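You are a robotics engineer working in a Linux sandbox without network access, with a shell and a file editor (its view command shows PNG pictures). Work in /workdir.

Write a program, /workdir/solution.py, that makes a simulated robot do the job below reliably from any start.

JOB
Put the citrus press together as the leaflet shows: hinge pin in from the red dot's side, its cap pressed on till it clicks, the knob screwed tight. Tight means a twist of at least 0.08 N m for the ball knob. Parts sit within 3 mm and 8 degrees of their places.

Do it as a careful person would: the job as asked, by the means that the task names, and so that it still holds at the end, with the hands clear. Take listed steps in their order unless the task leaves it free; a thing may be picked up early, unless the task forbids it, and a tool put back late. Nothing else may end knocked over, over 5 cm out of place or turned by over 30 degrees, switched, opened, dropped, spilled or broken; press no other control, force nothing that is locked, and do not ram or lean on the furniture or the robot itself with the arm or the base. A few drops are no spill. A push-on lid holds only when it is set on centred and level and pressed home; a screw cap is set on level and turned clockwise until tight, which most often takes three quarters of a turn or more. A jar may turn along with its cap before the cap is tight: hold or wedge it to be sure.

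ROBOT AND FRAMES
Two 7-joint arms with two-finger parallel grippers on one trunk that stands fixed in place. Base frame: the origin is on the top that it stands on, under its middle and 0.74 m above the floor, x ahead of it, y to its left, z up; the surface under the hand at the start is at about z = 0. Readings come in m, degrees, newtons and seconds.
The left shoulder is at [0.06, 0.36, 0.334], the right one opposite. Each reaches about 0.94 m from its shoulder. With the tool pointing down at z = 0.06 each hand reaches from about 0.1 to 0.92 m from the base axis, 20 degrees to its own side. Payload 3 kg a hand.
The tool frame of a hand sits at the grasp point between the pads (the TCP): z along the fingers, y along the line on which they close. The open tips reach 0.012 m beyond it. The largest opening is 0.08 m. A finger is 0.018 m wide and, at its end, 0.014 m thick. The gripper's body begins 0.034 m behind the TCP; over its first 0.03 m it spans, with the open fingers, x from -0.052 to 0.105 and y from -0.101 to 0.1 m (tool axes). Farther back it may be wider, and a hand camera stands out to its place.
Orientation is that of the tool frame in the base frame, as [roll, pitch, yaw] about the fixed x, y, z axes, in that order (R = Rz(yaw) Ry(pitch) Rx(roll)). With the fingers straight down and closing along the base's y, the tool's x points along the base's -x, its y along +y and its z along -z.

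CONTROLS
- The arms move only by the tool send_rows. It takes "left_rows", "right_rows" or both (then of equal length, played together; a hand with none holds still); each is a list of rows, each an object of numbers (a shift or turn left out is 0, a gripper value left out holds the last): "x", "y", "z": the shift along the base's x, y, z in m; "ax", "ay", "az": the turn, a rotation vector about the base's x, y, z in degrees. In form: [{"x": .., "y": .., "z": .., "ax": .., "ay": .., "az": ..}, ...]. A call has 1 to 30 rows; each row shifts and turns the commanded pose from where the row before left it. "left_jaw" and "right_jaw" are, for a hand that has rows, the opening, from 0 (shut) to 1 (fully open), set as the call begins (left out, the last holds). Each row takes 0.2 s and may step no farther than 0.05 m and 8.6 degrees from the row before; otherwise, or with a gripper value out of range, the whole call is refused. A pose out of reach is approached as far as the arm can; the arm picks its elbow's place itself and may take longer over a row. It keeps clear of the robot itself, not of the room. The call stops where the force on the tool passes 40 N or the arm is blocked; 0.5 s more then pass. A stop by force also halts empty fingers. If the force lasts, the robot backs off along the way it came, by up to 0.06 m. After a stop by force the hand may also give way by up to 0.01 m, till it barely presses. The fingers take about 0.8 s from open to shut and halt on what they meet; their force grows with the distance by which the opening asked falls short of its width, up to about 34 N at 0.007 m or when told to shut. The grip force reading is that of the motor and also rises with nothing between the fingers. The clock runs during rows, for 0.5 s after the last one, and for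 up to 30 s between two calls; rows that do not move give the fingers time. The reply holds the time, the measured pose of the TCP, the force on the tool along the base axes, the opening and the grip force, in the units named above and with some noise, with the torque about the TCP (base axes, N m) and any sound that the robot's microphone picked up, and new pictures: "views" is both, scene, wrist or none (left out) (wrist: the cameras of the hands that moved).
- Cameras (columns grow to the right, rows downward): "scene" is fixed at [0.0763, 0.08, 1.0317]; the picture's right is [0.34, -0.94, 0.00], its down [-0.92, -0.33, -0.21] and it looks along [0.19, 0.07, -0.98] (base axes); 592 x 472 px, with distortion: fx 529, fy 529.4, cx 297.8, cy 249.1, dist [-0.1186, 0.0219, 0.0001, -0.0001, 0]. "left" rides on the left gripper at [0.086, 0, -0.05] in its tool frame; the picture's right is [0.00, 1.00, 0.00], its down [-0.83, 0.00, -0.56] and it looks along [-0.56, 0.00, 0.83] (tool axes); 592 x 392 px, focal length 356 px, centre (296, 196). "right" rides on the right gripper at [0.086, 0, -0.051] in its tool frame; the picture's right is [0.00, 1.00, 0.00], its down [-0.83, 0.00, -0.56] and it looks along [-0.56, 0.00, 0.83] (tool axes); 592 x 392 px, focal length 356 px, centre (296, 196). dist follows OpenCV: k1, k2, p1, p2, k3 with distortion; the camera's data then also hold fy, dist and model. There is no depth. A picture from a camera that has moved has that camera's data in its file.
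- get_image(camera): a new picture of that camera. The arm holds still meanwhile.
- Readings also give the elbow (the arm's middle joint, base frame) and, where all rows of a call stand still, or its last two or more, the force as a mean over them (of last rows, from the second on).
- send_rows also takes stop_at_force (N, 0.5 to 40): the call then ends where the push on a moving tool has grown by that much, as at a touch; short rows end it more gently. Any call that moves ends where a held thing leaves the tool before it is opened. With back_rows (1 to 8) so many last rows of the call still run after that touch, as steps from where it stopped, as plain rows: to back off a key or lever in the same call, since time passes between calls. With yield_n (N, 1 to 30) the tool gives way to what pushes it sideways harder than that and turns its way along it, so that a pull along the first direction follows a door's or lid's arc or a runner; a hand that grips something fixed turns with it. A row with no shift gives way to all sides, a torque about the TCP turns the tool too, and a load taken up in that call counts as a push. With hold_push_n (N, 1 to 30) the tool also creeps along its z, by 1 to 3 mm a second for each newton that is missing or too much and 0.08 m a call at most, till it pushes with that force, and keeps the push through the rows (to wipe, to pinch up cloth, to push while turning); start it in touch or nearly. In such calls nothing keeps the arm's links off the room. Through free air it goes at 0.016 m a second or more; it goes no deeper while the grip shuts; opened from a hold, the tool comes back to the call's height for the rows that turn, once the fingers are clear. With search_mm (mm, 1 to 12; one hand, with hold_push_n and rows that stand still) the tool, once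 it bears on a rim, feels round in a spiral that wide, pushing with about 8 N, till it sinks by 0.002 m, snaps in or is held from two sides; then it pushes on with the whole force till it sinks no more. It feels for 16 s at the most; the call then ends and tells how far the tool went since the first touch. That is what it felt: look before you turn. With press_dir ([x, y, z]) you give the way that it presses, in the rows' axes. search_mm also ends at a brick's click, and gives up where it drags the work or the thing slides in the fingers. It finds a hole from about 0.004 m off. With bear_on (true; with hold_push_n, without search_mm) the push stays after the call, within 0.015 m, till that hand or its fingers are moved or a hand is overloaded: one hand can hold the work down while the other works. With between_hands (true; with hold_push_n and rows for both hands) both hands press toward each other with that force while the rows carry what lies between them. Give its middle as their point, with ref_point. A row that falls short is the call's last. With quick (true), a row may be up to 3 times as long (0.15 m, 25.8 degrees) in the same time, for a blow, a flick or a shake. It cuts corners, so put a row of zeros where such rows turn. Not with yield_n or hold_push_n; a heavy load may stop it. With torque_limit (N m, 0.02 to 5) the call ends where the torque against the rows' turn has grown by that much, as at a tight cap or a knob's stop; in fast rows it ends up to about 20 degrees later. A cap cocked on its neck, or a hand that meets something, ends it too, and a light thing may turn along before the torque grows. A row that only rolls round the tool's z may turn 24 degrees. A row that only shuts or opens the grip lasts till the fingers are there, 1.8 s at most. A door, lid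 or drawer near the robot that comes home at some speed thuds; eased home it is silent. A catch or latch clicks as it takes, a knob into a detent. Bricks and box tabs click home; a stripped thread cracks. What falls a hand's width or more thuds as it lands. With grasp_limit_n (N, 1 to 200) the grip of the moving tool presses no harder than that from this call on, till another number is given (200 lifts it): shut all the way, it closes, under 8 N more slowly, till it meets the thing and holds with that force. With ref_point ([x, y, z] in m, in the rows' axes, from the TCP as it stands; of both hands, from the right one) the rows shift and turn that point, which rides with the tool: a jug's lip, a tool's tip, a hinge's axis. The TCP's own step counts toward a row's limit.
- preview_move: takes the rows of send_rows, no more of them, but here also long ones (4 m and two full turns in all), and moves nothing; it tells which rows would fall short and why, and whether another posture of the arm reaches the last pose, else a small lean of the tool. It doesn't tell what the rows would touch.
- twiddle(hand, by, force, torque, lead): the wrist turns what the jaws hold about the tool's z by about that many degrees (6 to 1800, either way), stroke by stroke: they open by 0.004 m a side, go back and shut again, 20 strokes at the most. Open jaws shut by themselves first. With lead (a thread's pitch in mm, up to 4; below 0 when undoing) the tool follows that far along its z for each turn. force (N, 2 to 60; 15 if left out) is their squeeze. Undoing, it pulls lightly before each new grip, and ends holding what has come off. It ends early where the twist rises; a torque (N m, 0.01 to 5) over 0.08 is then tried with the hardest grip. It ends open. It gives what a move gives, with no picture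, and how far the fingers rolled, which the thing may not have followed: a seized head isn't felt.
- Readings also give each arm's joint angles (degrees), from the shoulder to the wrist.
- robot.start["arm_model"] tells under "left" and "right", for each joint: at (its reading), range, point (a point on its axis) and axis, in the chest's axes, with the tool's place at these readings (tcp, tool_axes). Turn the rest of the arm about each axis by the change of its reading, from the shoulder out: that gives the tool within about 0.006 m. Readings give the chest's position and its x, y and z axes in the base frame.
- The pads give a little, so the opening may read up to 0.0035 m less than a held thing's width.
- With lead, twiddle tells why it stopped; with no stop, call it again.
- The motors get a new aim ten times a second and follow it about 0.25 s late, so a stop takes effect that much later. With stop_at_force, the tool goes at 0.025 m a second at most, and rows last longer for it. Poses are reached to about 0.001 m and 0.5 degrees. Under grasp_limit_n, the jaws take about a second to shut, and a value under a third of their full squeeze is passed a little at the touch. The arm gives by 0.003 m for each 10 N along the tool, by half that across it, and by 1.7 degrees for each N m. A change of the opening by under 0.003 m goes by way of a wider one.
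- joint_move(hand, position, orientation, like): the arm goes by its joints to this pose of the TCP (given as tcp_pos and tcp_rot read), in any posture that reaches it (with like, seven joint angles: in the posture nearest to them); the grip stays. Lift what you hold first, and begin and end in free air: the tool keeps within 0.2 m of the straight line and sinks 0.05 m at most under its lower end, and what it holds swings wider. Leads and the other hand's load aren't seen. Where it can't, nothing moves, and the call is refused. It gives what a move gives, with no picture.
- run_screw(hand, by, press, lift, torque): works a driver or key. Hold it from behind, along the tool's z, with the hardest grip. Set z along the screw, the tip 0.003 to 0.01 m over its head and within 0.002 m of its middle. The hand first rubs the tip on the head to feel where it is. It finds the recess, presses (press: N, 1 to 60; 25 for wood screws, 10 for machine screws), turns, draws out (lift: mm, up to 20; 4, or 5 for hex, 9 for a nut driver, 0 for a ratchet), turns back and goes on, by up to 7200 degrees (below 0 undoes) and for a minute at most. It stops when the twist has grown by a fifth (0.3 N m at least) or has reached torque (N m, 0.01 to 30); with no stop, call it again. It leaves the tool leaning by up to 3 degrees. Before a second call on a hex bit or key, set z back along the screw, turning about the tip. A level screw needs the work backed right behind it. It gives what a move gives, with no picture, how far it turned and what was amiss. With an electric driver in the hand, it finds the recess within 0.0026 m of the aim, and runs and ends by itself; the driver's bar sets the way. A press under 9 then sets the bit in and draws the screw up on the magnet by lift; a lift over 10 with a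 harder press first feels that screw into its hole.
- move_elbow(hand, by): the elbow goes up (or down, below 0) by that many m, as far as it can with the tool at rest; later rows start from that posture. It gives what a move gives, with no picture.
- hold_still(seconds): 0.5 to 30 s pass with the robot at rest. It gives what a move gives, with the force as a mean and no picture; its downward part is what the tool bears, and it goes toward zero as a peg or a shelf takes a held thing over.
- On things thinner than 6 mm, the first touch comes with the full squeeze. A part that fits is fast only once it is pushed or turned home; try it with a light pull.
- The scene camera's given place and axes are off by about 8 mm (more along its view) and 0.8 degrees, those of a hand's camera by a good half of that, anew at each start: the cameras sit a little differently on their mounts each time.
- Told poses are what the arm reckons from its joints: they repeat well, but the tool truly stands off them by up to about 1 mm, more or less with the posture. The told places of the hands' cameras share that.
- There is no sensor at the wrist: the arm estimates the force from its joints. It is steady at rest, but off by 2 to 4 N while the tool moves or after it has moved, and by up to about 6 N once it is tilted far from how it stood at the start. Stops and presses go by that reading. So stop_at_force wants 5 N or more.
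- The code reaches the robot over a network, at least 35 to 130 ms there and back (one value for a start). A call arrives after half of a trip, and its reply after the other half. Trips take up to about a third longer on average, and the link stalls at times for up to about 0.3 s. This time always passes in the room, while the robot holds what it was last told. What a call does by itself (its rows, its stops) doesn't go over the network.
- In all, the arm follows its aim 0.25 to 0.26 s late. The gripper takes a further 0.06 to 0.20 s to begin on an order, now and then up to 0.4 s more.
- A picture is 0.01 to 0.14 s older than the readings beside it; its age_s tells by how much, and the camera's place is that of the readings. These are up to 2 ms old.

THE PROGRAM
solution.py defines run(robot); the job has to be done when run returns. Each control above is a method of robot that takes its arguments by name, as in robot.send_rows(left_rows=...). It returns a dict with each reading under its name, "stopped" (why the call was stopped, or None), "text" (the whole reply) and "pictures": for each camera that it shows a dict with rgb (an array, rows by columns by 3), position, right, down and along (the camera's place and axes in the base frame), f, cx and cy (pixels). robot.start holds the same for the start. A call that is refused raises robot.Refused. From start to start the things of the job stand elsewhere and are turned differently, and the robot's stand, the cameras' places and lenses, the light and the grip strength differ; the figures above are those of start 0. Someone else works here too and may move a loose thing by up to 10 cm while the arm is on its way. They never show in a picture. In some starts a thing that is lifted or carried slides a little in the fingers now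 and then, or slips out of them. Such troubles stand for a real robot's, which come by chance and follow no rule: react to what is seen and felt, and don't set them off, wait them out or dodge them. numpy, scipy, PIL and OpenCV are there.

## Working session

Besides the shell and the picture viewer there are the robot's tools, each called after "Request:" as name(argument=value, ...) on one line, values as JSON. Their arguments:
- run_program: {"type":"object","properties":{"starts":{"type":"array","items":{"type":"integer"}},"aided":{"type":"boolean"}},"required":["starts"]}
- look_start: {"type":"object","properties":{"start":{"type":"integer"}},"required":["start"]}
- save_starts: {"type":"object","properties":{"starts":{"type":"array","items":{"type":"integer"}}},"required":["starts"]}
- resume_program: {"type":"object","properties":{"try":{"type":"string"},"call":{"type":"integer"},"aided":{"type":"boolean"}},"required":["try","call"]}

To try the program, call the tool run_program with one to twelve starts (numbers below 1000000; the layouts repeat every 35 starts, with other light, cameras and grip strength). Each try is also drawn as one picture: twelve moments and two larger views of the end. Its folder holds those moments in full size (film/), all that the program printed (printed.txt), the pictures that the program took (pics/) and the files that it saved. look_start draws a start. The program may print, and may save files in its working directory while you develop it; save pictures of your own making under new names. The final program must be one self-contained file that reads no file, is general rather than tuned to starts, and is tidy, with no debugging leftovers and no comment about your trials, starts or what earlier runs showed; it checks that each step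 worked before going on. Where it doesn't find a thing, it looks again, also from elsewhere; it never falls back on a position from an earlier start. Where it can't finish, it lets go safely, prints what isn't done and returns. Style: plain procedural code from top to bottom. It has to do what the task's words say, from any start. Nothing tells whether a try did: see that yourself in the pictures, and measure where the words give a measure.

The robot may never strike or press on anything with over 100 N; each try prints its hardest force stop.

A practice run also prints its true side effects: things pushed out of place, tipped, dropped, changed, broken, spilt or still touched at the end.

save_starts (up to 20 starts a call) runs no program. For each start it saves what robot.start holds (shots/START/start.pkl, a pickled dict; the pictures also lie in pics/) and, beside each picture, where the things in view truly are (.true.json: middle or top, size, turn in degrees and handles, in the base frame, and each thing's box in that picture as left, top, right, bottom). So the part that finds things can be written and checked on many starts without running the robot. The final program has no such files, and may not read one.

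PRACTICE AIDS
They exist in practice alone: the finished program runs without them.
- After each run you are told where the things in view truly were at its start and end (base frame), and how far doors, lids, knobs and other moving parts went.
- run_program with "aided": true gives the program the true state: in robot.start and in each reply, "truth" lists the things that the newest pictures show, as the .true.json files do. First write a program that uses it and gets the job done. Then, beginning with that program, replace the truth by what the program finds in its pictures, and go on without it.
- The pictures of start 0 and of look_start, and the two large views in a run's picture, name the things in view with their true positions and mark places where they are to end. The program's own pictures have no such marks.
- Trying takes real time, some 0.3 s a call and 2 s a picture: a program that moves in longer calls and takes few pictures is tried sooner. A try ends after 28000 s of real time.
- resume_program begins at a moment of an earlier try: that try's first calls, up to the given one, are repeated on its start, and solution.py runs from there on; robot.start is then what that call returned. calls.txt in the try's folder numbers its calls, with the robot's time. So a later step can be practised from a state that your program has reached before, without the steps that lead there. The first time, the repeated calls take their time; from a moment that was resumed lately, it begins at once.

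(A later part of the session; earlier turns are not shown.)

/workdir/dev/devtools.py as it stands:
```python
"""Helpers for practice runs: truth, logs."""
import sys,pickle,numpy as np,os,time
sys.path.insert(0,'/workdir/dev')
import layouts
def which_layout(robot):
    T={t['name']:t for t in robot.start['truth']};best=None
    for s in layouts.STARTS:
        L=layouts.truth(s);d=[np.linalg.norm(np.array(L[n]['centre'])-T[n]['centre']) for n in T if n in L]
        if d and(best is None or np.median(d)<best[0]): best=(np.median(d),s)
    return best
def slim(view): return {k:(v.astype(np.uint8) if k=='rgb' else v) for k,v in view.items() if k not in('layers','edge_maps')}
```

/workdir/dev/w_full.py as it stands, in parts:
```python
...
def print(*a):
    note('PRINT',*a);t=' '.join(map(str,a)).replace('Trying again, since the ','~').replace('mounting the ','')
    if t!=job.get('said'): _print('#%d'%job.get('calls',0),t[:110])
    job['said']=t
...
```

```bash
cd /workdir/dev; cat src/i_find.py src/i_lost.py
```

```text
# ---------------------------------------------------------------- finding things on the table

WOOD = np.array([0.62, 0.49, 0.34], np.float32)
COLOUR = {"stand": "green", "funnel": "plain", "lever": "pale", "cup": "plain", "reamer": "yellow", "knob": "red",
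          "pin": "pale", "cap": "dark"}
LOOKOUTS = [(220, -60), (380, -170), (380, 200), (220, 230), (310, 560)]
MORE_LOOKOUTS = [(140, 130), (150, 620), (440, 480), (440, 20), (150, -200), (330, -420)]
# Likenesses that are enough from anywhere, and from right above.
SURE, FAIR = 0.68, 0.57
ON_REST = {"pin": shift(17.6, 0, 19.8), "cap": shift(-34, 0, 19.8)}


def colours(view):
    """Masks of the things' colours. The wood of the table tells the colour of the light."""
    if "colours" not in view:
        rgb = cv2.GaussianBlur(view["rgb"], (0, 0), 0.7) / 255
        hue, fullness, _ = cv2.split(cv2.cvtColor(rgb, cv2.COLOR_RGB2HSV))
        wooden = (hue > 15) & (hue < 50) & (fullness > 0.33)
        if wooden.mean() > 0.05:
            rgb *= WOOD / np.median(rgb[wooden], 0)
        hue, fullness, value = cv2.split(cv2.cvtColor(rgb, cv2.COLOR_RGB2HSV))
        green = (hue > 85) & (hue < 175) & (fullness > 0.16)
        plain = (fullness < np.where(value < 0.3, 0.45, 0.29)) & ~green
        view["colours"] = dict(green=green, plain=plain, pale=plain & (value > 0.3), dark=plain & (value < 0.36),
                               yellow=(hue > 38) & (hue < 60) & (fullness > 0.66),
                               red=((hue < 11) | (hue > 340)) & (fullness > 0.55), brown=(hue < 26) & (value < 0.4))
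    return view["colours"]


def camera_of(view):
    """Takes points from the base frame to the camera's."""
    return job["eye"][view["hand"]] @ inv(view["tool"])


def pixels_of(view, points):
    return project(view, apply(camera_of(view), points))


def on_table(view, pixels, height=0):
    eye, pixels = inv(camera_of(view)), np.reshape(pixels, (-1, 2))
    rays = np.column_stack([(pixels - view["centre"]) / view["f"], np.ones(len(pixels))]) @ eye[:3, :3].T
    return eye[:3, 3] + rays * (height - eye[2, 3]) / np.minimum(rays[:, 2:], -0.05)


def widen(mask, by):
    return cv2.dilate(mask.astype(np.uint8), cv2.getStructuringElement(cv2.MORPH_ELLIPSE, (2 * by + 1,) * 2)) > 0


def cover(view, solids):
    """The pixels that the robot and the given solids cover."""
    mask = np.zeros(view["size"][::-1], np.uint8)
    fingers = np.split(apply(view["tool"], finger_points(view["gap"] - 4) * [1.3, 1.03, 1.05]), 2)
    solids = solids + MAST + arm_foot("left") + arm_foot("right")
    for points in fingers + [cloud([solid], solid[1].max() / 4) for solid in solids]:
        points = apply(camera_of(view), points)
        points = points[points[:, 2] > 25]
        if len(points) > 2:
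            cv2.fillConvexPoly(mask, cv2.convexHull(project(view, points).astype(np.int32)), 1)
    return mask > 0


def painted_edges(view, name, covered):
    """The edge maps, less all edges that are covered or do not touch the thing's colour."""
    coloured = widen(colours(view)[COLOUR[name]], 3) if name in COLOUR else True
    return edge_maps(view) * np.pad(coloured & ~covered, 1)


def silhouette(view, shapes):
    mask = np.zeros(view["size"][::-1], np.uint8)
    for shape, T in shapes:
        corners = np.round(16 * project(view, apply(T, shape["points"]))).astype(np.int32)
        for face in corners[shape["faces"][facing(shape, T)]]:
            cv2.fillConvexPoly(mask, face, 1, shift=4)
    return mask > 0


def likeness(view, name, T, covered):
    """How well a thing at a pose agrees with the picture's edges and colours. What is hidden counts against it."""
    shape = (MESH[name], camera_of(view) @ T)
    others = [(MESH[part], shape[1] @ PLACE[part]) for part in job["mounted"][1:] if name == "stand"]
    points, normals = outline(dict(view, centre=view["centre"] + 300, size=view["size"] + 600), *shape, others, 2)
    if len(points) < 8:
        return 0
    score = edge_score(painted_edges(view, name, covered), project(view, points), normals)
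    if name in COLOUR:
        body, known = silhouette(view, [shape]), ~covered & ~silhouette(view, others)
        coloured = colours(view)[COLOUR[name]] & known
        stray = colours(view)["plain"] & known | coloured
        overlap = (body & coloured).sum() / max((body & known | widen(body, 8) & stray).sum(), 1)
        score = np.sqrt(score * overlap)
    return score


def guesses(view, name, lying, covered):
    """The poses on the table at which a thing's outline meets most edges of its colour."""
    camera, maps = camera_of(view), painted_edges(view, name, covered)
    body = apply(lying, MESH[name]["points"])
    radius, top = np.hypot(body[:, 0], body[:, 1]).max(), 0 if name == "stand" else body[:, 2].max()
    scale = view["f"] / (inv(camera)[2, 3] - top)
    near = widen(colours(view)[COLOUR[name]] & ~covered, int(scale * (25 if name in ("cup", "stand") else 8)))
    spots = on_table(view, 2 * np.argwhere((near & ~covered)[::2, ::2])[:, ::-1], top) * [1, 1, 0]
    spots = spots[(spots[:, 1] > job["table"][0]) & (spots[:, 1] < job["table"][1])]
    if not len(spots):
        return []
    middle = on_table(view, view["centre"])[0]
    steps = ((spots - middle) @ camera[:3, :3].T).astype(np.float32)[:, None]
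    best, best_yaw = np.zeros(len(spots)), np.zeros(len(spots))
    same_all_round = name in AXIS and abs(lying[2, AXIS[name]]) > 0.99
    for yaw in [0] if same_all_round else np.arange(0, 360, np.degrees(4 / scale / radius)):
        points, normals = outline(view, MESH[name], camera @ flat(*middle[:2], yaw) @ lying, step=2)
        chosen = np.arange(len(spots))
        for many in (16, 150):
            some = np.linspace(0, len(points) - 1, many).astype(int)
            score = edge_score(maps, project(view, points[some] + steps[chosen]), normals[some])
            chosen, score = chosen[np.argsort(-score)[:400]], -np.sort(-score)[:400]
        better = score > best[chosen]
        best[chosen[better]], best_yaw[chosen[better]] = score[better], yaw
    found, least = [], max(0.15, 0.6 * best.max())
    while len(found) < 6 and best.max() > least:
        i = best.argmax()
        found.append(flat(*spots[i, :2], best_yaw[i]) @ lying)
        best[np.linalg.norm(spots - spots[i], axis=1) < 14] = 0
    return found


def polish(view, name, T, covered):
    """Fits a thing from a guess, and gives its likeness and its pose."""
    base, lying = upright(T), inv(upright(T)) @ T
    things = [(name, [camera_of(view) @ base, name, lying])]
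    things += [(part, [camera_of(view) @ base, name, PLACE[part]]) for part in job["mounted"][1:] if name == "stand"]
    bare = dict(view, things=things)
    state = sweep([bare], name, name, (9, 9, 0), about_z([0]), 1.5)
    state, _ = fit([bare], [name], {name: np.array(ON_TABLE) * 2}, 3, state)
    T = base @ nudge(state[name]) @ lying
    return likeness(view, name, T, covered), T


def search(view, name, covered, lyings):
    """Likenesses and poses of a thing that lies in one of the given ways, the best first."""
    poses = [T for lying in lyings for T in guesses(view, name, lying, covered)]
    if name in ("lever", "pin"):
        poses += [upright(T) @ spin(z=180) @ inv(upright(T)) @ T for T in poses]
    return sorted([(0, None)] + [polish(view, name, T, covered) for T in poses], key=lambda found: -found[0])


def rest_under(view, name, T, covered):
    """The pose of the rest, if the pin or cap that was found lies on it."""
    x, y, _ = on_table(view, pixels_of(view, T[:3, 3]), ON_REST[name][2, 3])[0]
    yaws = np.arange(0, 360, 4) if name == "cap" else yaw_of(T) + np.arange(-12, 13, 4)
    rests = [flat(x, y, yaw) @ shift(-ON_REST[name][0, 3]) for yaw in yaws]
    score, rest = polish(view, "rest", max(rests, key=lambda R: likeness(view, "rest", R, covered)), covered)
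    return rest if score > 0.45 and np.hypot(*(rest @ ON_REST[name])[:2, 3] - (x, y)) < 7 else None


def find_table(views):
    """The y of the table's right and left edges, or of the farthest that the views show."""
    limits = []
    for side in (-1, 1):
        view = max(views, key=lambda view: side * view["tool"][1, 3])
        ys = np.arange(380, (side * on_table(view, [(8, 196), (584, 196)])[:, 1]).max(), 1.5) * side
        xs, score = np.arange(150, 440, 5), []
        for slope in np.radians(np.arange(-3, 3.1, 0.5)):
            lines = pixels_of(view, np.stack(np.broadcast_arrays(xs, ys[:, None] + slope * (xs - 300), 0), -1))
            across = np.tile((lines[0, -1] - lines[0, 0])[::-1] * [1, -1], (len(xs), 1))
            score.append(edge_score(edge_maps(view), lines, across))
        score = np.max(score, 0)
        limits.append(ys[np.argmax(score > 0.8 * score.max())] if score.max() > 0.42 else ys[-1])
    return limits


def find_leaflets(views):
    """Frames of the boards on the far side of the table: pale within their lower edge, wood before and beside it."""
    along = np.linspace(-202, 202, 21)
    inside = [(x, y, 1.73 * x) for x in (3, 10, 25) for y in along]
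    outside = [(x, y, 0) for x in (-4, -10) for y in along]
    outside += [(x, side * y, 0) for x in (4, 12) for y in (218, 228, 240, 255) for side in (1, -1)]
    signs = np.array([1] * len(inside) + [-1] * len(outside))
    ys = np.arange(job["table"][0] + 100, job["table"][1] - 190, 6)
    spots = np.stack(np.meshgrid(np.arange(400, 600, 3), ys, [0]), -1).reshape(-1, 1, 3)
    yaws = np.arange(-12, 12.1, 1)
    score = np.zeros((len(yaws), len(spots)))
    for view in views:
        paper = np.pad(np.where(colours(view)["plain"], 1, -1) * ~cover(view, []) * ~colours(view)["green"], 1)
        for i, yaw in enumerate(yaws):
            pixels = pixels_of(view, spots + apply(spin(z=yaw), inside + outside))
            x, y = np.moveaxis(np.clip(pixels + 1.5, 0, view["size"] + 1).astype(int), -1, 0)
            score[i] += paper[y, x] @ signs
    found = []
    while score.max() > 45:
        i, j = np.unravel_index(score.argmax(), score.shape)
        found.append(flat(*spots[j, 0, :2], yaws[i]))
        score[:, abs(spots[:, 0, 1] - spots[j, 0, 1]) < 420] = 0
    return found


def find_clutter(views):
    """Solids for all else that stands on the table: closed patches of edges that are no known thing."""
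    found = []
    for view in views:
        marks = (edge_maps(view).max(0)[1:-1, 1:-1] > 0.45) | colours(view)["brown"]
        y = on_table(view, np.argwhere(marks | True)[:, ::-1])[:, 1].reshape(marks.shape)
        marks &= ~widen(cover(view, obstacles()[1:]), 6) & (y > job["table"][0] + 6) & (y < job["table"][1] - 6)
        patches = (~widen(~widen(marks, 3), 3)).astype(np.uint8)
        cv2.drawContours(patches, cv2.findContours(patches, cv2.RETR_EXTERNAL, cv2.CHAIN_APPROX_NONE)[0], -1, 1, -1)
        patches = widen(~widen(patches == 0, 6), 6).astype(np.uint8)
        for patch in cv2.findContours(patches, cv2.RETR_EXTERNAL, cv2.CHAIN_APPROX_NONE)[0]:
            (x, y), sides, yaw = cv2.minAreaRect(on_table(view, patch[:, 0])[:, :2].astype(np.float32))
            (a, b), height = np.array(sides) / 2, min(sides) if min(sides) < 58 else 130
            if min(sides) > 19:
                found.append((np.linalg.norm(patch.mean((0, 1)) - view["centre"]),
                              placed(flat(x, y, yaw), [box(-a, a, -b, b, 0, height)])[0]))
    solids = []
    for _, solid in sorted(found, key=lambda each: each[0]):
        if clearance(solid[0][None, :3, 3] * [1, 1, 0], solids)[0] > 12:
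            solids.append(solid)
    return solids


def look_down(x, y):
    """A picture straight down on a place, by whichever hand gets there."""
    poses = [(looking_at(tool((0, 0, 0), heading, 34), (x, y, 0), 500, 0), abs(heading - 180) / 20)
             for heading in range(90, 271, 15)]
    hands = sorted(SIDE, key=lambda hand: 300 * parked(hand) - SIDE[hand] * y)
    for hand in hands:
        if visit(hand, poses):
            return [look(hand)]
    return []


def recognise(view, name, known):
    """The likeness and pose of a thing in a view, at its last place if it still fits there."""
    covered = cover(view, job["boards"] + [s for other in known for s in placed(job["at"][other], HULL[other])])
    last, score = job["at"].get(name), 0
    if last is not None:
        column, row = (pixels_of(view, apply(last, MIDDLE[name])) + 1).astype(int).clip(0, view["size"] + 1)
        if not np.pad(~widen(cover(view, []), 6), 1)[row, column]:
            return 0, last
        score, T = polish(view, name, last, covered)
        length, angle = apart(T, last)
        if length < 4 and (angle < 4 or name in ROUND + ("cap",)):
            score, T = score + 0.06, last
        if score > SURE:
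            return score, T
    found_score, found = search(view, name, covered, [LYING[name]])[0]
    if found_score <= score:
        return score, last if last is None else T
    if name in ON_REST:
        rest = rest_under(view, name, found, covered)
        found = found if rest is None else rest @ ON_REST[name]
    return found_score, found


def put_at(name, T):
    """Notes a new place. The rest goes along with what lies on it."""
    if name == "stand" and "stand" in job["at"]:
        move_stand(T)
    job["at"][name] = T
    if on_rest(name):
        job["at"]["rest"] = upright(T) @ shift(-ON_REST[name][0, 3])
    job["clutter"] = [solid for solid in job["clutter"] if clearance(T[None, :3, 3], [solid])[0] > 0]


def survey(needed, others=(), views=()):
    """Finds things: in the given views, from above where they seem to be, and then from all other lookouts."""
    missing, been = [name for name in COLOUR if name in needed or name in others], []
    hints = {name: job["at"][name][:2, 3] for name in missing if name in job["at"]}
    hints.update(job.pop("fallen", {}))
    while True:
        for name in list(missing) if views else ():
            unsure = missing + ["rest"] + [part for part in job["at"] if on_stand(part) and "stand" in missing]
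            known = [other for other in job["at"] if other not in unsure]
            score, T, view = max([(*recognise(view, name, known), view) for view in views], key=lambda each: each[0])
            if score > SURE or score > FAIR and np.linalg.norm(pixels_of(view, T[:3, 3]) - view["centre"]) < 130:
                put_at(name, T)
                missing.remove(name)
            elif score > FAIR - 0.15:
                hints[name] = T[:2, 3]
            elif name in job["at"] and name != "stand" and score:
                del job["at"][name]
        spots = [(np.clip(hints[name][0] + 40, 150, 440), hints[name][1]) for name in missing if name in hints]
        spots = [spot for spot in spots + LOOKOUTS + MORE_LOOKOUTS
                 if all(np.hypot(*np.subtract(spot, old)) > 50 for old in been)]
        if not spots or not missing:
            break
        been.append(spots[0])
        views = look_down(*spots[0])
    for name in set(missing) & set(needed):
        raise Trouble("the %s cannot be found" % name)


def explore():
    """Maps the table, finds all things and learns how the cameras sit."""
    job.update(at={}, boards=[], clutter=[box(100, 800, -900, 900, 0, 280)])
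    views = [view for spot in LOOKOUTS for view in look_down(*spot)]
    for calibrated in (False, True):
        job["table"] = find_table(views)
        job["boards"] = [solid for T in find_leaflets(views) for solid in leaflet_hull(T)]
        if calibrated:
            job["clutter"] = []
            survey(["stand"], COLOUR, views)
        else:
            survey(["stand"], (), views)
            job["clutter"] = [box(100, 800, -900, 900, 0, 135)]
            for hand in sorted(SIDE, key=parked):
                calibrate(hand)
    job["clutter"] = find_clutter(views)
    return True

# ---------------------------------------------------------------- finding a part that has fallen

def lyings(name):
    turned = [spin(y=angle) @ shift(*-np.array(MIDDLE[name])) for angle in TUMBLED[name]]
    return [LYING[name]] + [raised(T, -bottom(name, T)) for T in turned]


def cover_around(view, name):
    """The pixels that other things cover, less the rest and the stand's plate, on which a part may lie."""
    solids = [solid for other, T in job["at"].items() if other not in (name, "rest")
              for solid in placed(T, HULL[other][other == "stand":])]
    return cover(view, job["boards"] + solids)


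def settle(views, name, T, covers):
    """Fits a part that may lie raised and askew to several views, and gives its likeness and its pose."""
    middle = pose(apply(T, MIDDLE[name]))
    bare = [dict(view, things=[(name, [camera_of(view), "slack %d" % i, middle, name, inv(middle) @ T])],
                 edge_maps=painted_edges(view, name, covers[i])) for i, view in enumerate(views)]
    spread = {name: ASKEW, **{"slack %d" % i: ARM_ERROR for i in range(len(views))}}
    turns = [(a, b, 0) for a in (-14, 0, 14) for b in (-14, 0, 14)]
    swept = sweep(bare, name, name, (6, 6, 12), turns, 1.5, np.array([0, 0, 9, 0, 0, 0]))
    state, seen = fit(bare, [name], spread, 5, swept)
    T = middle @ nudge(state[name]) @ inv(middle) @ T
    return (np.mean([likeness(view, name, T, covers[i]) for i, view in enumerate(views)]) + seen[name]) / 2, T


def judge(views, name, near):
    """The likeness and pose of a part near a point. The first view is from above."""
    covers = [cover_around(view, name) for view in views]
    far = ~cover(views[0], [ball(near, 30 + abs(MESH[name]["points"]).max())])
    starts = [T for lying in lyings(name) for score, T in search(views[0], name, covers[0] | far, [lying])[:2] if score]
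    if name == "cap":
        starts += [T @ spin(z=180) for T in starts]
    return max([(0, None)] + [settle(views, name, T, covers) for T in starts], key=lambda found: found[0])


def study(name, T):
    """Looks closely at what may be the part, from above and from two sides, and tells whether it is."""
    middle, distance = apply(T, MIDDLE[name]), 160 + 1.8 * abs(MESH[name]["points"]).max()
    views = []
    for side, tilt in [(180, 34)] + [(yaw_of(T) + turn, 0) for turn in (0, 180, 90, 270)]:
        views += look_from(side, tilt, middle, distance, 90, sorted(SIDE, key=parked)) if len(views) < 3 else []
    score, T = judge(views, name, middle) if views else (0, None)
    if score > 0.5:
        job["at"][name] = T
    return score > 0.5


def hunt(name):
    """Looks for a part in any pose, from where it was last. The longer that takes, the less likeness will do."""
    x, y = job["fallen"][name]
    found = [(0, None)]
    for count, spot in enumerate([(np.clip(x + 40, 150, 440), y)] + sorted(LOOKOUTS + MORE_LOOKOUTS, key=lambda spot: np.hypot(spot[0] - x, spot[1] - y))):
        for view in look_down(*spot):
            found.append(search(view, name, cover_around(view, name), lyings(name))[0])
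        score, T = max(found, key=lambda each: each[0])
        if score > FAIR - 0.025 * count:
            if study(name, T):
                return
            found = [each for each in found if not each[0] or apart(each[1], T)[0] > 30]
    raise Trouble("the %s cannot be found" % name)
```

```bash
cd /workdir/dev; cat src/j_steps.py src/z_run.py; cat w_common.py w_full.py w_drop.py
```

```text
# ---------------------------------------------------------------- taking and putting

def holds(hand):
    return gap(hand) > 2.5


def fetch(plan):
    name, hand, take = plan["name"], plan["hand"], plan["take"]
    set_out(hand, take)
    jaws(hand, OPENING[name])
    for _ in range(4):
        if locate(look(hand), name) < 0.35:
            if on_stand(name):
                del job["at"][name]
            raise Trouble("the %s is not where it was" % name)
        G = job["at"][name] @ take["turn"] @ plan["grasp"]
        if apart(tcp(hand), raised(G, 55))[0] < 3:
            break
        move(hand, raised(G, 55))
    move(hand, raised(G, 25))
    if not feel(hand, G):
        raise Trouble("the fingers met something over the %s" % name)
    job["in_hand"] = inv(tcp(hand)) @ job["at"][name] @ take["turn"]
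    job["in_hand"][1, 3] = 0
    jaws(hand, 0)
    if abs(gap(hand) + 1 - WIDTH[name]) > 4:
        jaws(hand, OPENING[name])
        raise Trouble("the fingers missed the %s" % name)
    job.update(held=name, holder=hand)
    move(hand, raised(G, 10), step=5)
    move(hand, raised(G, 55))
    job["trail"][hand] = []
    look_at_load(hand)


def look_at_load(hand):
    view = look(hand)
    if not holds(hand) or check_grip(view) < 0.25:
        raise Trouble("the %s does not sit in the fingers as it should" % job["held"])
    return view


def let_go(hand, T):
    """Opens the fingers with the part at a pose."""
    name = job["held"]
    jaws(hand, WIDTH[name] + 12)
    job["at"][name] = T
    job.update(held=None, holder=None)


def set_down(hand, put):
    """Lowers the held part by feel, since it may reach lower than it seems."""
    name = job["held"]
    check_grip(look(hand))
    G = put["goal"] @ inv(job["in_hand"])
    move(hand, raised(G, 55), raised(G, 30))
    feel(hand, G, step=3)
    if not holds(hand):
        raise Trouble("the %s left the fingers" % name)
    let_go(hand, put["goal"])
    job["set down"].append(name)


def doubt_lever():
    """Till the pin is in, the lever lies loose and may have shifted."""
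    if job["checked"][-1:] == ["lever"]:
        job["checked"].pop()


def slide_stand(way):
    hand, grasp = way["hand"], way["grasp"]
    set_out(hand, way)
    jaws(hand, wide())
    if check_stand(look(hand))["stand"] < 0.35:
        raise Trouble("the stand is not where it was")
    S = job["at"]["stand"]
    move(hand, S @ grasp @ shift(z=-55), S @ grasp @ shift(z=-38))
    if not feel(hand, S @ grasp):
        raise Trouble("the fingers met something over the column")
    try:
        jaws(hand, 0)
        for share in (0.25, 0.5, 0.75, 1):
            if gap(hand) < 20:
                raise Trouble("the fingers lost the column")
            move(hand, between(S, way["goal"], share) @ grasp, step=8)
    finally:
        jaws(hand, wide())
        doubt_lever()
        move_stand(tcp(hand) @ inv(grasp))
        job["trail"][hand] = [tcp(hand) @ shift(z=-55)]


def aim(step):
    """The tool pose that brings the held part to a pose in the frame of its seat."""
    return seat(job["held"]) @ step @ inv(job["in_hand"])


def sight(hand, near=True):
    if check_stand(look_at_load(hand), near=near)["stand"] < 0.35 and not near:
        raise Trouble("the stand is not where it was")


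def require_room(steps):
    """The way was planned for a stand and a grip that may have shifted since."""
    name = job["held"]
    solids = obstacles([name] + ["funnel"] * (name == "reamer") + ["pin"] * (name == "cap"))
    if room_along([aim(step) for step in steps], hand_points(WIDTH[name]), solids) <= 0:
        raise Trouble("the hand has no room to mount the %s" % name)


def require_at(goal, within):
    name = job["held"]
    length = apart(tcp(job["holder"]), aim(goal))[0]
    if length > within:
        raise Trouble("the %s stopped %.0f mm from its place" % (name, length))


def slide_in_cup(hand, way, goal):
    move(hand, aim(way[1]))
    sight(hand)
    require_room(way[1:])
    feel(hand, aim(way[2]))
    require_at(way[2], 4)
    sight(hand)
    move(hand, aim(way[3]), step=2)
    require_at(goal, 3)


def lower_in(hand, way, goal):
    move(hand, aim(way[1]))
    for _ in range(3):
        sight(hand)
        if apart(tcp(hand), aim(way[1]))[0] < 1.2:
            break
        move(hand, aim(way[1]), step=2)
    require_room(way[1:])
    feel(hand, aim(way[2]), step=3)
    require_at(way[2], 3.3)
    if job["held"] == "knob":
        centred = job["at"]["stand"] @ way[2] @ inv(job["in_hand"])
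        move(hand, pose((*centred[:2, 3], tcp(hand)[2, 3]), centred[:3, :3]), step=1)


def push_pin_in(hand, way, goal):
    move(hand, aim(shift(50) @ goal))
    sight(hand)
    move(hand, aim(shift(45) @ goal), step=2)
    sight(hand)
    require_room(way[1:])
    start, at_rest = job["at"]["stand"], reading(hand, "ft_force")
    for out in (43, 37, 31, 25, 16, 8, 0.5):
        move(hand, aim(shift(out) @ goal), step=2)
        seen = check_stand(look(hand), near=True)["stand"]
        load = (reading(hand, "ft_force") - at_rest) @ start[:3, 0]
        if out > 1 and (load > 5.5 or seen < 0.18 or (inv(start) @ job["at"]["stand"])[0, 3] < -2.5):
            doubt_lever()
            raise Trouble("the pin is blocked")
    require_at(goal, 3)


def press_together(hand, seat, touch):
    """One hand keeps the cap at the cheek while the other pushes the pin into it. Tells whether the pin went in."""
    other, axis, went_in = OTHER[hand], job["at"]["stand"][:3, 0], False
    at_rest = reading(hand, "ft_force")
    for _ in range(20):
        short, out = (seat - tcp(hand))[:3, 3] @ axis, (tcp(other) - touch)[:3, 3] @ axis
        load = (at_rest - reading(hand, "ft_force")) @ axis
        went_in |= out < 4.5 and load < 8
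        if "snap" in job["heard"] or out < 2 and load > 14 or load > 22 or job["read"]["stopped"]:
            break
        shift_both({hand: axis * np.clip(short + (0.6 if out < 1.5 else -0.4), -1, 1.3),
                    other: -axis * np.clip(out + 0.6, 0.3, 1.2)})
    shift_both({each: (tcp(each) - job["sent"][each])[:3, 3] @ axis * axis for each in SIDE})
    return went_in or "snap" in job["heard"]


def press_cap_on(hand, way, goal):
    other = OTHER[hand]
    move(hand, aim(shift(-16) @ goal))
    sight(hand)
    require_room(way[1:])
    push = choose(other, ways_to_push(), 0, ["cap", "pin"], np.inf, reading(hand, "joint angles"))
    if not push:
        raise Trouble("the %s hand cannot get at the pin" % other)
    jaws(other, 0)
    swing(other, push["path"][0], push["joints"])
    move(other, push["path"][1])
    planned = job["at"]["stand"]
    move(hand, aim(shift(-12) @ goal), step=2)
    sight(hand)
    move(hand, aim(shift(-1) @ goal), step=2)
    touch = job["at"]["stand"] @ inv(planned) @ push["path"][2]
    move(other, shift(*8 * planned[:3, 0]) @ touch, step=3)
    job["heard"] = ""
    went_in = press_together(hand, aim(goal), touch)
    back_out(other)
    if not went_in:
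        raise Trouble("the pin did not go into the cap")


def squeeze_cap_home():
    """Shuts the fingers over the pin's head and the cap, which is home once the two span no more than they should."""
    options = []
    for grasp, cost in hinge_grasps():
        G = job["at"]["stand"] @ grasp
        options.append(dict(cost=cost, path=[looking_at(G, G[:3, 3], 150, 180), raised(G, 45), G]))
    ways = list(filter(None, [choose(hand, options, wide(), []) for hand in SIDE]))
    if not ways:
        raise Trouble("no hand has room to squeeze the cap")
    way = min(ways, key=lambda way: way["cost"] + 2 * parked(way["hand"]))
    hand, grip = way["hand"], inv(job["at"]["stand"]) @ way["path"][2]
    set_out(hand, way)
    jaws(hand, wide())
    if check_stand(look(hand))["stand"] < 0.35:
        raise Trouble("the stand is not where it was")
    move(hand, raised(job["at"]["stand"] @ grip, 45), raised(job["at"]["stand"] @ grip, 20))
    feel(hand, job["at"]["stand"] @ grip)
    jaws(hand, 0)
    call("hold_still", seconds=1)
    span = gap(hand)
    jaws(hand, wide())
    back_out(hand)
    return 57 < span < 60


def screw_knob(hand):
    """Turns the knob on its stud till the twist has risen to twice what counts as tight."""
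    for _ in range(5):
        call("twiddle", hand=hand, by=1080, force=15, torque=0.16, lead=1.0)
        job["sent"][hand], job["trail"][hand] = tcp(hand), [raised(tcp(hand), 55)]
        if "torque" in str(job["read"]["stopped"]):
            return True
    return False


def confirm(name, first_views=()):
    """Counts a part as done once it shows in its place and, if it is the cap or the knob, is fast."""
    if not inspect(name, first_views):
        raise Trouble("the %s is not in its place" % name)
    if name == "cap" and name not in job["fast"] and squeeze_cap_home():
        job["fast"].append(name)
    if name in ("cap", "knob") and name not in job["fast"]:
        raise Trouble("the %s is not fast" % name)
    job["checked"].append(name)


def mount(hand, put):
    name, way, goal = job["held"], put["way"], put["goal"]
    job["attempts"] += 1
    sight(hand, near=False)
    require_room(way)
    move(hand, aim(way[0]))
    sight(hand, near=name in ("pin", "cap"))
    {"cup": slide_in_cup, "pin": push_pin_in, "cap": press_cap_on}.get(name, lower_in)(hand, way, goal)
    let_go(hand, seat(name) @ PLACE[name])
    job["mounted"].append(name)
    if name == "knob" and screw_knob(hand):
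        job["fast"].append(name)
    back_out(hand)
    if name == "cap" and "snap" in job["heard"] and "pop" not in job["heard"]:
        job["fast"].append(name)
    confirm(name, [look(hand)])

# ---------------------------------------------------------------- the job

def regain_free_air():
    """Takes the hands back the way they came, and notes if the held part has fallen."""
    name, hand = job["held"], job["holder"]
    if name:
        jaws(hand, 0)
    if name and not holds(hand):
        job["fallen"] = {name: tcp(hand)[:2, 3]}
        job.update(held=None, holder=None)
        del job["at"][name]
    for hand in sorted(SIDE, key=lambda hand: hand == job["holder"]):
        back_out(hand)


def deliver(plan):
    set_out(plan["hand"], plan["put"])
    (mount if plan["mounts"] else set_down)(plan["hand"], plan["put"])


def recover(name):
    """Looks for a part that has gone out of sight: on the stand, and then on the table."""
    survey(["stand"])
    try:
        confirm(name)
    except Trouble:
        if name in job["at"]:
            raise
        survey([name])


def transfer(name):
    """Takes a part to its place, or first takes it or the stand to where that is easier."""
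    loose = [part for part in PLACE if not on_stand(part)]
    survey(["stand"] + [name] * (name in loose), loose)
    job["rounds"][name] += 1
    later = list(PLACE)[list(PLACE).index(name) + 1:] if name in ("lever", "pin") else []
    slide = job["rounds"][name] <= 4 and name in loose and plan_slide([name] + [p for p in later if p in job["at"]])
    if slide:
        slide_stand(slide)
    else:
        plan = plan_next(name)
        job.update(mounts=plan["mounts"], attempts=0)
        fetch(plan)
        deliver(plan)


def advance(last):
    """Goes on with the first part that is not done, and tells whether all are done up to the last one."""
    name = next(part for part in PLACE if part not in job["checked"])
    if job["held"]:
        deliver(plan_put(job["held"], job["held"] == name and job["mounts"] and job["attempts"] < 2))
    elif name in job["mounted"] or name not in job["at"]:
        recover(name)
    else:
        transfer(name)
    return last in job["checked"]


def persist(step, *arguments):
    """Repeats a step till it tells that it is done."""
    patience = 30
    while patience > 0:
        try:
            regain_free_air()
            if step(*arguments):
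                return
            patience -= 1
        except Trouble as trouble:
            print("Trying again, since %s." % trouble)
            patience -= 2
    raise Trouble("a step failed too often")


def withdraw():
    if job["held"]:
        deliver(plan_put(job["held"], False))
        return False
    for hand in SIDE:
        park(hand)
    return True


def run(robot):
    job.clear()
    job.update({"set down": []}, robot=robot, read=robot.start, heard="", at={}, boards=[], clutter=[], held=None,
               holder=None, mounted=["stand"], checked=[], fast=[], eye={hand: inv(CAMERA) for hand in SIDE})
    job["sent"] = {hand: tcp(hand) for hand in SIDE}
    job["rounds"], job["chance"] = dict.fromkeys(PLACE, 0), np.random.default_rng(0)
    job["shunned"] = {hand: [] for hand in SIDE}
    job["trail"] = {hand: [raised(tcp(hand), max(0, 360 - tcp(hand)[2, 3]))] for hand in SIDE}
    for steps in ([(explore,)] + [(advance, name) for name in PLACE], [(withdraw,)]):
        try:
            for step in steps:
                persist(*step)
        except Trouble as trouble:
            print("Giving up, since %s." % trouble)
    undone = ["mounting the " + name for name in PLACE if name not in job["checked"]]
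    print("Not done: %s." % ", ".join(undone) if undone else "The citrus press is put together.")
import sys; sys.path.insert(0,'/workdir/dev')
import devtools,offline,pickle,time,traceback
LOG=[];FITS=[]
def note(*a):
    LOG.append(' '.join(str(x) for x in a))
def r1(v,n=1): return np.round(np.array(v,float),n).tolist()
_call=call
def call(control,**a):
    hand=a.get('hand') or ('left' if 'left_rows' in a else 'right');both='left_rows' in a and 'right_rows' in a
    short={k:(v if 'rows' not in k else '%d rows sum %s'%(len(v),r1(np.array([list(r.values()) for r in v]).sum(0)*[1e3,1e3,1e3,1,1,1]))) for k,v in a.items() if k not in('hand','orientation','position')}
    if 'like' in short: short['like']=r1(short['like'],0)
    who='/'.join(f.name for f in traceback.extract_stack()[-5:-1] if f.name not in('send','run','<module>'))
    try: r=_call(control,**a)
    except Trouble as e:
        note('REFUSED',who,hand,short,'from',r1(reading(hand,'joint angles'),0));raise
    job['calls']=job.get('calls',0)+1
    extra=[l for l in r['text'].split('\n') if any(w in l.lower() for w in('sound','heard','click','thud','crack','stopp','short','felt','twid','roll','stroke'))]
    note('#%d %.0fs'%(job['calls'],r['t']),who,hand[0],short,'->',r1(tcp(hand)[:3,3]),'gap',r1(gap(hand)),'F',r1(reading(hand,'ft_force')),*(['J',r1(reading(hand,'joint angles'),0)] if control=='joint_move' else []),*(['R',r1(tcp('right')[:3,3]),r1(reading('right','ft_force'))] if both else []),r['stopped'] or '',*extra)
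    return r
_new_view=new_view
def new_view(hand,reply):
    v=_new_view(hand,reply);v['file']='v_%d.png'%job.get('calls',0);cv2.imwrite(v['file'],v['rgb'][:,:,::-1].astype(np.uint8));return v
def slim(v): return {k:x for k,x in v.items() if k not in('layers','edge_maps','colours','rgb')}
devtools.slim=slim
_fit=fit
def fit(views,names,spread,reach=4,state=None):
    widths=reach;r=_fit(views,names,spread,widths,state)
    note('   FIT%d'%len(FITS),traceback.extract_stack()[-2].name,{k:r1(v,2) for k,v in r[0].items() if not k.startswith('slack ') and abs(v).max()>.005},{k:round(float(v),2) for k,v in r[1].items()})
    FITS.append(([slim(v) for v in views],names,spread,widths,state,r));return r
def use_truth(robot):
    d,s=devtools.which_layout(robot);offline.setup(s)
    job['at']=dict(offline.job['at']);job['clutter']=offline.job['clutter'];job['table']=offline.job['table'];return s
def checkpoint(tag):
    pickle.dump({k:v for k,v in job.items() if k not in('robot','read')},open('cp_%s.pkl'%tag,'wb'));print('checkpoint',tag,'call',job.get('calls'))
def restore(robot,path):
    job.clear();job.update(pickle.load(open(path,'rb')),robot=robot,read=robot.start)
    for k,v in dict(shunned={h:[] for h in SIDE},holder=None,heard='',trail={h:[] for h in SIDE},checked=job['mounted'][1:],fast=['cap'],attempts=0,rounds=dict.fromkeys(PLACE,0),chance=np.random.default_rng(0)).items(): job.setdefault(k,v)
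    if 'sent' not in job: job['sent']={h:tcp(h) for h in SIDE}
def guarded(robot,body):
    t0=time.time()
    try: body(robot)
    except Exception as e:
        tb=traceback.extract_tb(e.__traceback__);print('FAILED',repr(e),' < '.join('%s:%d'%(f.name,f.lineno) for f in tb[::-1][:7]))
    open('log.txt','w').write('\n'.join(LOG)+'\n');pickle.dump(FITS,open('fits.pkl','wb'));print('real %.0f s, cpu %.0f s'%(time.time()-t0,time.process_time()))
_run=run
def _wrap(fname,show):
    f=globals()[fname]
    def g(*a,**k):
        t0=time.process_time();r=f(*a,**k);txt=show(a,r)
        if txt: note('  >>',fname,txt,'cpu %.0f'%(time.process_time()-t0))
        return r
    globals()[fname]=g
def _pt(p): return p and '%s %s mounts=%s cost=%s tilt=%s'%(p['name'],p['hand'],p['mounts'],r1(p.get('cost',0)),offline.tilt_of(p['grasp']) if 'grasp' in p else '-')
def _xy(T): return T is not None and r1([*T[:3,3],yaw_of(T)],0)
_wrap('plan_next',lambda a,r:_pt(r));_wrap('plan_put',lambda a,r:_pt(r))
_wrap('recognise',lambda a,r:r[0] and '%s %.2f %s'%(a[1],r[0],_xy(r[1])))
_wrap('find_table',lambda a,r:str(r1(r,0)));_wrap('find_leaflets',lambda a,r:str([_xy(T) for T in r]))
_wrap('find_clutter',lambda a,r:str([(round(T[0,3]),round(T[1,3]),*r1(2*h,0)) for T,h,_ in r]))
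_wrap('inspect',lambda a,r:'%s %s %s'%(a[0],r,a[0] in job['at'] and r1(difference(PLACE[a[0]],inv(seat(a[0]))@job['at'][a[0]]))))
_wrap('press_together',lambda a,r:'%s %s'%(r,job['heard']));_wrap('squeeze_cap_home',lambda a,r:str(r))
_polish=polish
def polish(*a):
    global fit
    f,fit=fit,_fit
    try: return _polish(*a)
    finally: fit=f
VIEWS=[]
_look_down=look_down
def look_down(*a):
    r=_look_down(*a);VIEWS.extend((job['calls'],devtools.slim(v)) for v in r);return r
_advance=advance
def advance(name):
    pickle.dump({k:v for k,v in job.items() if k not in('robot','read')},open('cp_%d.pkl'%job['calls'],'wb'));note('== advance',name,'checkpoint',job['calls'])
    open('log.txt','w').write('\n'.join(LOG)+'\n')
    return _advance(name)
_print=print
def print(*a):
    note('PRINT',*a);t=' '.join(map(str,a)).replace('Trying again, since the ','~').replace('mounting the ','')
    if t!=job.get('said'): _print('#%d'%job.get('calls',0),t[:110])
    job['said']=t
def run(robot):
    guarded(robot,_run);pickle.dump(VIEWS,open('views.pkl','wb'))
_wrap('plan_slide',lambda a,r:'%s %s'%(a[0],r and '%s from %s to %s grasp tilt %s'%(r['hand'],_xy(job['at']['stand']),_xy(r['goal']),r1(r['grasp'][:3,:3].ravel(),1))))
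DATA=[]
def truth_of(name):
    r=call('get_image',camera='scene')
    for t in r['truth']:
        if offline.NAME.get(t['name'])==name: return t
def close(middle,side,tilt,distance):
    poses=[(looking_at(tool((0,0,0),side+turn,t),middle,distance,90),abs(turn)/30+abs(t-tilt)/15) for turn in (-60,-30,0,30,60) for t in (tilt-15,tilt,tilt+15)]
    for hand in sorted(SIDE,key=parked):
        if visit(hand,poses): return [look(hand)]
    return []
def drop(name,rng):
    at=job['at'];plan=None
    for grasp,cost in grasps(name,False)[:6]:
        for hand in sorted(SIDE,key=parked):
            take=choose(hand,ways_to_take(name,at[name],grasp),OPENING[name],[name],plan['take']['cost']-1 if plan else 12)
            if take: plan=dict(name=name,hand=hand,take=take,grasp=grasp)
    if not plan: return
    fetch(plan);hand=plan['hand'];kind=rng.choice(['rest','rest','plate','tilt'] if name in('pin','cap') else ['plate','tilt','tilt','high'] if name=='knob' else ['tilt','tilt','tilt','high'])
    if kind!='rest':
        spot=apply(at['stand'],(rng.choice([-42,42]),rng.uniform(-60,40),0)) if kind=='plate' else next(free_spots(name))[0][:3,3]
        opts=[]
        for h in range(0,360,30):
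            if kind=='tilt':
                T=pose((*spot[:2],125))@spin(z=h)@(spin(x=rng.choice([-1,1])*rng.uniform(45,60)) if name!='cup' else spin(y=-55))@tool((0,0,0),0,offline.tilt_of(plan['grasp']))
            else: T=tool((*spot[:2],rng.uniform(170,220)),h,offline.tilt_of(plan['grasp']))
            opts.append(dict(cost=0,path=[T]))
        way=choose(hand,opts,WIDTH[name],[name])
        if way: set_out(hand,way)
    where=tcp(hand)[:3,3];jaws(hand,80);job.update(held=None,holder=None);del at[name];call('hold_still',seconds=3)
    views=look_down(np.clip(where[0]+40,150,440),where[1])
    t=[t for t in job['read']['truth'] if offline.NAME.get(t['name'])==name]
    if not t:
        t=[truth_of(name)]
        if not t[0]: print(name,kind,'lost');return
        views+=look_down(np.clip(t[0]['centre'][0]*1e3+40,150,440),t[0]['centre'][1]*1e3)
    t=t[0];c=np.array(t['centre'])*1e3
    if c[2]<0: print(name,kind,'floor');return
    job['clutter'].append(box(c[0]-20,c[0]+20,c[1]-20,c[1]+20,0,65))
    d={'lever':330,'cup':260,'funnel':260,'reamer':240}.get(name,190);near=[]
    for side,tilt in((180,34),(90,0),(270,0)): near+=close(c*[1,1,0]+[0,0,12],side,tilt,d)
    t2=[t for t in job['read']['truth'] if offline.NAME.get(t['name'])==name]
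    DATA.append(dict(name=name,kind=kind,where=where,truth=t,truth2=t2,top=[slim(v) for v in views],near=[slim(v) for v in near],job=pickle.loads(pickle.dumps({k:v for k,v in job.items() if k not in('robot','read')}))))
    pickle.dump(DATA,open('drops.pkl','wb'))
    print(name,kind,'went %.0f'%np.linalg.norm((c-where)[:2]),'z %.0f'%c[2],'tilt',t['tilt'])
    job['clutter'].pop();r={'lever':70,'funnel':45,'cup':35,'reamer':35}.get(name,20);job['clutter'].append(tube(c[0],c[1],0,r,0,c[2]*2))
def body(robot):
    job.clear()
    job.update({"set down": []}, robot=robot, read=robot.start, heard="", at={}, boards=[], clutter=[], held=None,
               holder=None, mounted=["stand"], checked=[], fast=[], eye={hand: inv(CAMERA) for hand in SIDE})
    job["sent"] = {hand: tcp(hand) for hand in SIDE}
    job["rounds"], job["chance"] = dict.fromkeys(PLACE, 0), np.random.default_rng(0)
    job["shunned"] = {hand: [] for hand in SIDE}
    job["trail"] = {hand: [raised(tcp(hand), max(0, 360 - tcp(hand)[2, 3]))] for hand in SIDE}
    persist(explore);rng=np.random.default_rng(int(job['at']['stand'][0,3]*10))
    for name in ['pin','cap','knob','lever','reamer','funnel','cup']:
        try:
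            regain_free_air()
            if name in job['at']: drop(name,rng)
        except Trouble as e:
            print(name,str(e)[:60])
            if job['held']: jaws(job['holder'],80);job['at'].pop(job['held'],0);job.update(held=None,holder=None)
def run(robot): guarded(robot,body)
```

```bash
cd /workdir/dev; cat lg.py; cat ed.py; cat fake.py; grep -n "deliver\|swing/hop" ../runs/041_start31/log.txt | head -5; python3 - <<'E'
import re,glob,numpy as np
rows=[]
for f in glob.glob('/workdir/runs/041_start*/calls.txt')[:1]:
    print(open(f).read()[:1500])
E
```

```text
"""lg.py RUN first last [-r]: compact log between call numbers"""
import sys,re,glob
d=glob.glob('/workdir/runs/'+sys.argv[1]+'*')[0] if '_' not in sys.argv[1] else '/workdir/runs/'+sys.argv[1]
a,b=int(sys.argv[2]),int(sys.argv[3]);n=0
for l in open(d+'/log.txt'):
    m=re.match(r'#(\d+)',l)
    if m: n=int(m.group(1))
    if not a<=n<=b: continue
    if 'recognise' in l and '-r' not in sys.argv: continue
    l=re.sub(r"'(left|right)_rows': ","",l);l=l.replace('2 rows sum [0.0, 0.0, 0.0, 0.0, 0.0, 0.0]','still').replace("'",'').replace(' rows sum ','r')
    l=re.sub(r'(?<=\d)\.0(?=[\],])','',l).replace(', ',' ').replace('-0 ','0 ').replace('views: wrist','pic').replace('grasp_limit_n: 200 ','')
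    l=re.sub(r'^(#\d+ \d+s) \S*?([a-z_]+/[a-z_]+) ',r'\1 \2 ',l)
    if 'like:' in l and 'REFUSED' not in l: l=re.sub(r'\{like: \[[^\]]*\]\} ','',l);l=re.sub(r'gap \S+ F \[[^\]]*\] ','',l)
    print(l.rstrip()[:330])
def sub(f,*pairs):
    p='/workdir/dev/'+(f if f.endswith('.py') else 'src/'+f+'.py');s=open(p).read()
    for a,b in zip(pairs[::2],pairs[1::2]):
        assert s.count(a)==1,(f,s.count(a),a[:70]);s=s.replace(a,b)
    open(p,'w').write(s)
def fn(f,name,new):
    """replace a top-level function"""
    import re
    p='/workdir/dev/src/'+f+'.py';s=open(p).read();m=re.search(r'^def %s\(.*?(?=^\S|\Z)'%name,s,re.S|re.M);assert m,name
    tail=m.group(0)[len(m.group(0).rstrip('\n')):]
    open(p,'w').write(s[:m.start()]+(new.strip('\n')+tail if new else '')+s[m.end():])
"""Kinematic stand-in for the robot: exercises planning and routing without vision."""
import sys,time,pickle,sol,offline,layouts
from sol import *
class Refused(Exception): pass
class Fake:
    Refused=Refused
    def __init__(s):
        s.J={'left':np.array([-9.7,-14,-0.4,131.8,-0.3,62.3,-9.9]),'right':np.array([36.7,1.9,4.6,111.9,-0.2,66.1,41.4])}
        s.T={h:tool_poses(h,s.J[h])[0] for h in SIDE};s.gap={h:80 for h in SIDE};s.hops=0;s.start=s.reply();s.odd=[]
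    def reply(s,**k):
        r=dict(stopped=None,text='',heard='snap')
        for h in SIDE:
            r[h+'_tcp_pos']=s.T[h][:3,3]/1e3;r[h+'_tcp_rot']=Rotation.from_matrix(s.T[h][:3,:3]).as_euler('xyz',degrees=True)
            r[h+'_joint angles']=s.J[h];r[h+'_finger_gap']=s.gap[h]/1e3;r[h+'_ft_force']=np.zeros(3)
        return r|k
    def joint_move(s,hand,position,orientation,like):
        s.J[hand]=np.array(like);s.T[hand]=pose(np.array(position)*1e3,Rotation.from_euler('xyz',orientation,degrees=True).as_matrix());s.hops+=1
        return s.reply()
    def send_rows(s,**k):
        for h in SIDE:
            moved=False
            for r in k.get(h+'_rows',[]):
                v=np.array(list(r.values()));T=s.T[h];s.T[h]=pose(T[:3,3]+v[:3]*1e3,spin(*v[3:])[:3,:3]@T[:3,:3])
                if v.any():
                    o=postures(h,s.T[h])
                    if len(o):
                        n=o[((o-s.J[h])**2).sum(1).argmin()]
                        if abs(n-s.J[h]).max()>30: s.odd.append('jump')
                        s.J[h]=n
                    else: s.odd.append('reach')
            if h+'_jaw' in k: s.gap[h]=max(k[h+'_jaw']*80,STATE['width'])
        return s.reply()
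    def hold_still(s,seconds): return s.reply()
    def twiddle(s,**k): return s.reply(stopped='torque')
STATE={'width':0};OUT=[]
def patch(name,before):
    f=getattr(sol,name)
    def g(*a): before(*a);return f(*a)
    setattr(sol,name,g)
def tag(p): return '%s%d'%(p['hand'][0],offline.tilt_of(p['grasp']))
patch('fetch',lambda p:(STATE.update(width=WIDTH[p['name']]-1),OUT.append('%s:%s/%.0f'%(p['name'][:3] if p['mounts'] else p['name'][:3].upper(),tag(p),p['cost']))))
patch('slide_stand',lambda w:(STATE.update(width=33),OUT.append('SLIDE%s%s'%(tag(w),np.round([*(w['goal']-job['at']['stand'])[:2,3],difference(job['at']['stand'],w['goal'])[1][2]]).astype(int).tolist()))))
sol.look=lambda hand:dict(hand=hand);sol.locate=lambda *a:1;sol.check_grip=lambda v:1
class Ones(dict):
    def __missing__(s,k): return 1
sol.check_stand=lambda *a,**k:Ones();sol.press_together=lambda *a:job.update(heard='snap') or True
def survey(names,others=(),views=()):
    for n in names: look_down(np.clip(job['at'][n][0,3]+40,150,440),job['at'][n][1,3])
sol.survey=survey
def go(start,jiggle=0):
    def explore():
        keep=dict(job);offline.setup(start);truth=dict(job);job.clear();job.update(keep)
        job.update(at={},boards=[],clutter=[box(100,800,-900,900,0,280)])
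        n=sum(len(look_down(*spot)) for spot in LOOKOUTS)
        job.update({k:truth[k] for k in('at','boards','table')});job['clutter']=[box(100,800,-900,900,0,135)]
        if jiggle:
            rng=np.random.default_rng(jiggle*100+start)
            for _ in range(200):
                name=rng.choice(['stand','stand','cup','funnel','reamer','lever','knob']);a=rng.uniform(0,7);T=shift(*rng.uniform(50,100)*np.array([np.cos(a),np.sin(a)]))@job['at'][name]
                c=job['clutter'];job['clutter']=[];ok=T[0,3]>60 and clearance(apply(T,cloud(HULL[name])),obstacles([name])[1:]+arm_foot('left')).min()>12;job['clutter']=c
                if ok: job['at'][name]=T;OUT.append('(%s>%d,%d)'%(name,T[0,3],T[1,3]));break
        cal=[sum(len(look_at_stand(side,[h])) for side in(90,180,270)) for h in sorted(SIDE,key=parked)]
        if n<5 or min(cal)<3: OUT.append('views %d %s'%(n,cal))
        job['clutter']=[];return True
    def say(t):
        if 'together' in t: return
        OUT.append('['+t.replace('Trying again, since ','')+']')
        pickle.dump({k:v for k,v in job.items() if k!='robot'},open('st_%d_%d.pkl'%(start,jiggle),'wb'))
        if OUT.count(OUT[-1])>1 and 'room' in t or OUT.count(OUT[-1])>3: raise KeyboardInterrupt
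    sol.explore=explore;sol.print=say
    OUT.clear();r=Fake();t0=time.process_time()
    try: sol.run(r)
    except KeyboardInterrupt: pass
    print('%2d'%start,*OUT,'hops',r.hops,*set(r.odd),'%.0fs'%(time.process_time()-t0),flush=True)
if __name__=='__main__':
    for a in sys.argv[1:]: go(*map(int,a.split(':')))
3:#3 4s set_out/park/swing/hop l {'like': [-45.0, -13.0, 0.0, 122.0, 0.0, 71.0, -6.0]} -> [404.6, 705.4, 404.1] gap 80.0 F [1.0, -1.6, -0.9] J [-46.0, -13.0, 1.0, 122.0, 0.0, 70.0, -6.0] 
4:#4 6s set_out/park/swing/hop l {'like': [-78.0, -5.0, 0.0, 108.0, 0.0, 77.0, 0.0]} -> [170.7, 883.6, 443.0] gap 80.0 F [1.4, -0.5, 0.5] J [-78.0, -5.0, -0.0, 108.0, -0.0, 77.0, 0.0] 
5:#5 8s visit/set_out/swing/hop r {'like': [48.0, -21.0, -4.0, 129.0, 22.0, 97.0, 42.0]} -> [260.8, -60.5, 409.8] gap 80.0 F [1.6, 2.1, 0.0] J [48.0, -21.0, -5.0, 129.0, 21.0, 97.0, 42.0] 
7:#7 10s visit/set_out/swing/hop r {'like': [21.0, -6.0, 1.0, 113.0, 12.0, 105.0, 21.0]} -> [421.6, -170.9, 410.1] gap 80.0 F [-1.4, 2.4, -0.6] J [21.0, -6.0, -0.0, 113.0, 12.0, 105.0, 21.0] 
9:#9 13s set_out/park/swing/hop r {'like': [-7.0, -14.0, -0.0, 117.0, 6.0, 93.0, 10.0]} -> [483.0, -389.8, 431.2] gap 80.0 F [0.2, 0.8, -0.4] J [-6.0, -14.0, -1.0, 117.0, 6.0, 93.0, 10.0] 
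1 1.6 s send_rows
2 2.5 s send_rows
3 4.4 s joint_move
4 6.2 s joint_move
5 7.7 s joint_move
6 8.7 s send_rows
7 10.3 s joint_move
8 11.3 s send_rows
9 13.0 s joint_move
10 14.6 s joint_move
11 16.5 s joint_move
12 18.5 s joint_move
13 20.4 s joint_move
14 21.4 s send_rows
15 23.0 s joint_move
16 23.9 s send_rows
17 25.9 s joint_move
18 26.8 s send_rows
19 50.2 s joint_move
20 51.7 s joint_move
21 52.7 s send_rows
22 55.1 s joint_move
23 56.2 s send_rows
24 58.7 s joint_move
25 59.7 s send_rows
26 63.8 s joint_move
27 66.4 s joint_move
28 68.2 s joint_move
29 70.2 s joint_move
30 72.3 s joint_move
31 74.2 s joint_move
32 75.2 s send_rows
33 76.4 s joint_move
34 80.0 s joint_move
35 83.6 s joint_move
36 85.2 s joint_move
37 86.1 s send_rows
38 88.7 s joint_move
39 89.6 s send_rows
40 119.6 s joint_move
41 121.2 s joint_move
42 122.2 s send_rows
43 125.0 s joint_move
44 126.7 s joint_move
45 129.3 s joint_move
46 130.8 s joint_move
47 133.5 s joint_move
48 135.3 s joint_move
49 137.1 s joint_move
50 138.0 s send_rows
51 141.7 s joint_move
52 143.5 s joint_move
53 145.4 s send_rows
54 146.4 s send_rows
55 147.9 s send_rows
56 148.9 s send_rows
57 150.0 s send_rows
58 152.0 s send_rows
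59 153.9 s send_rows
60 155.0 s send_rows
61 156.0 s send_rows
62 156.9 s send_rows
63 159.2 s joint_move
64 160.1 s send_rows
65 162.1 s send_rows
66 163.1 s send_rows
67 164.7 s send_rows
68 165.7 s send_rows
69 170.3 s send_rows
70 171.2 s send_rows
71 173.1 s send_rows
72 174.3 s send_rows
73 1
```

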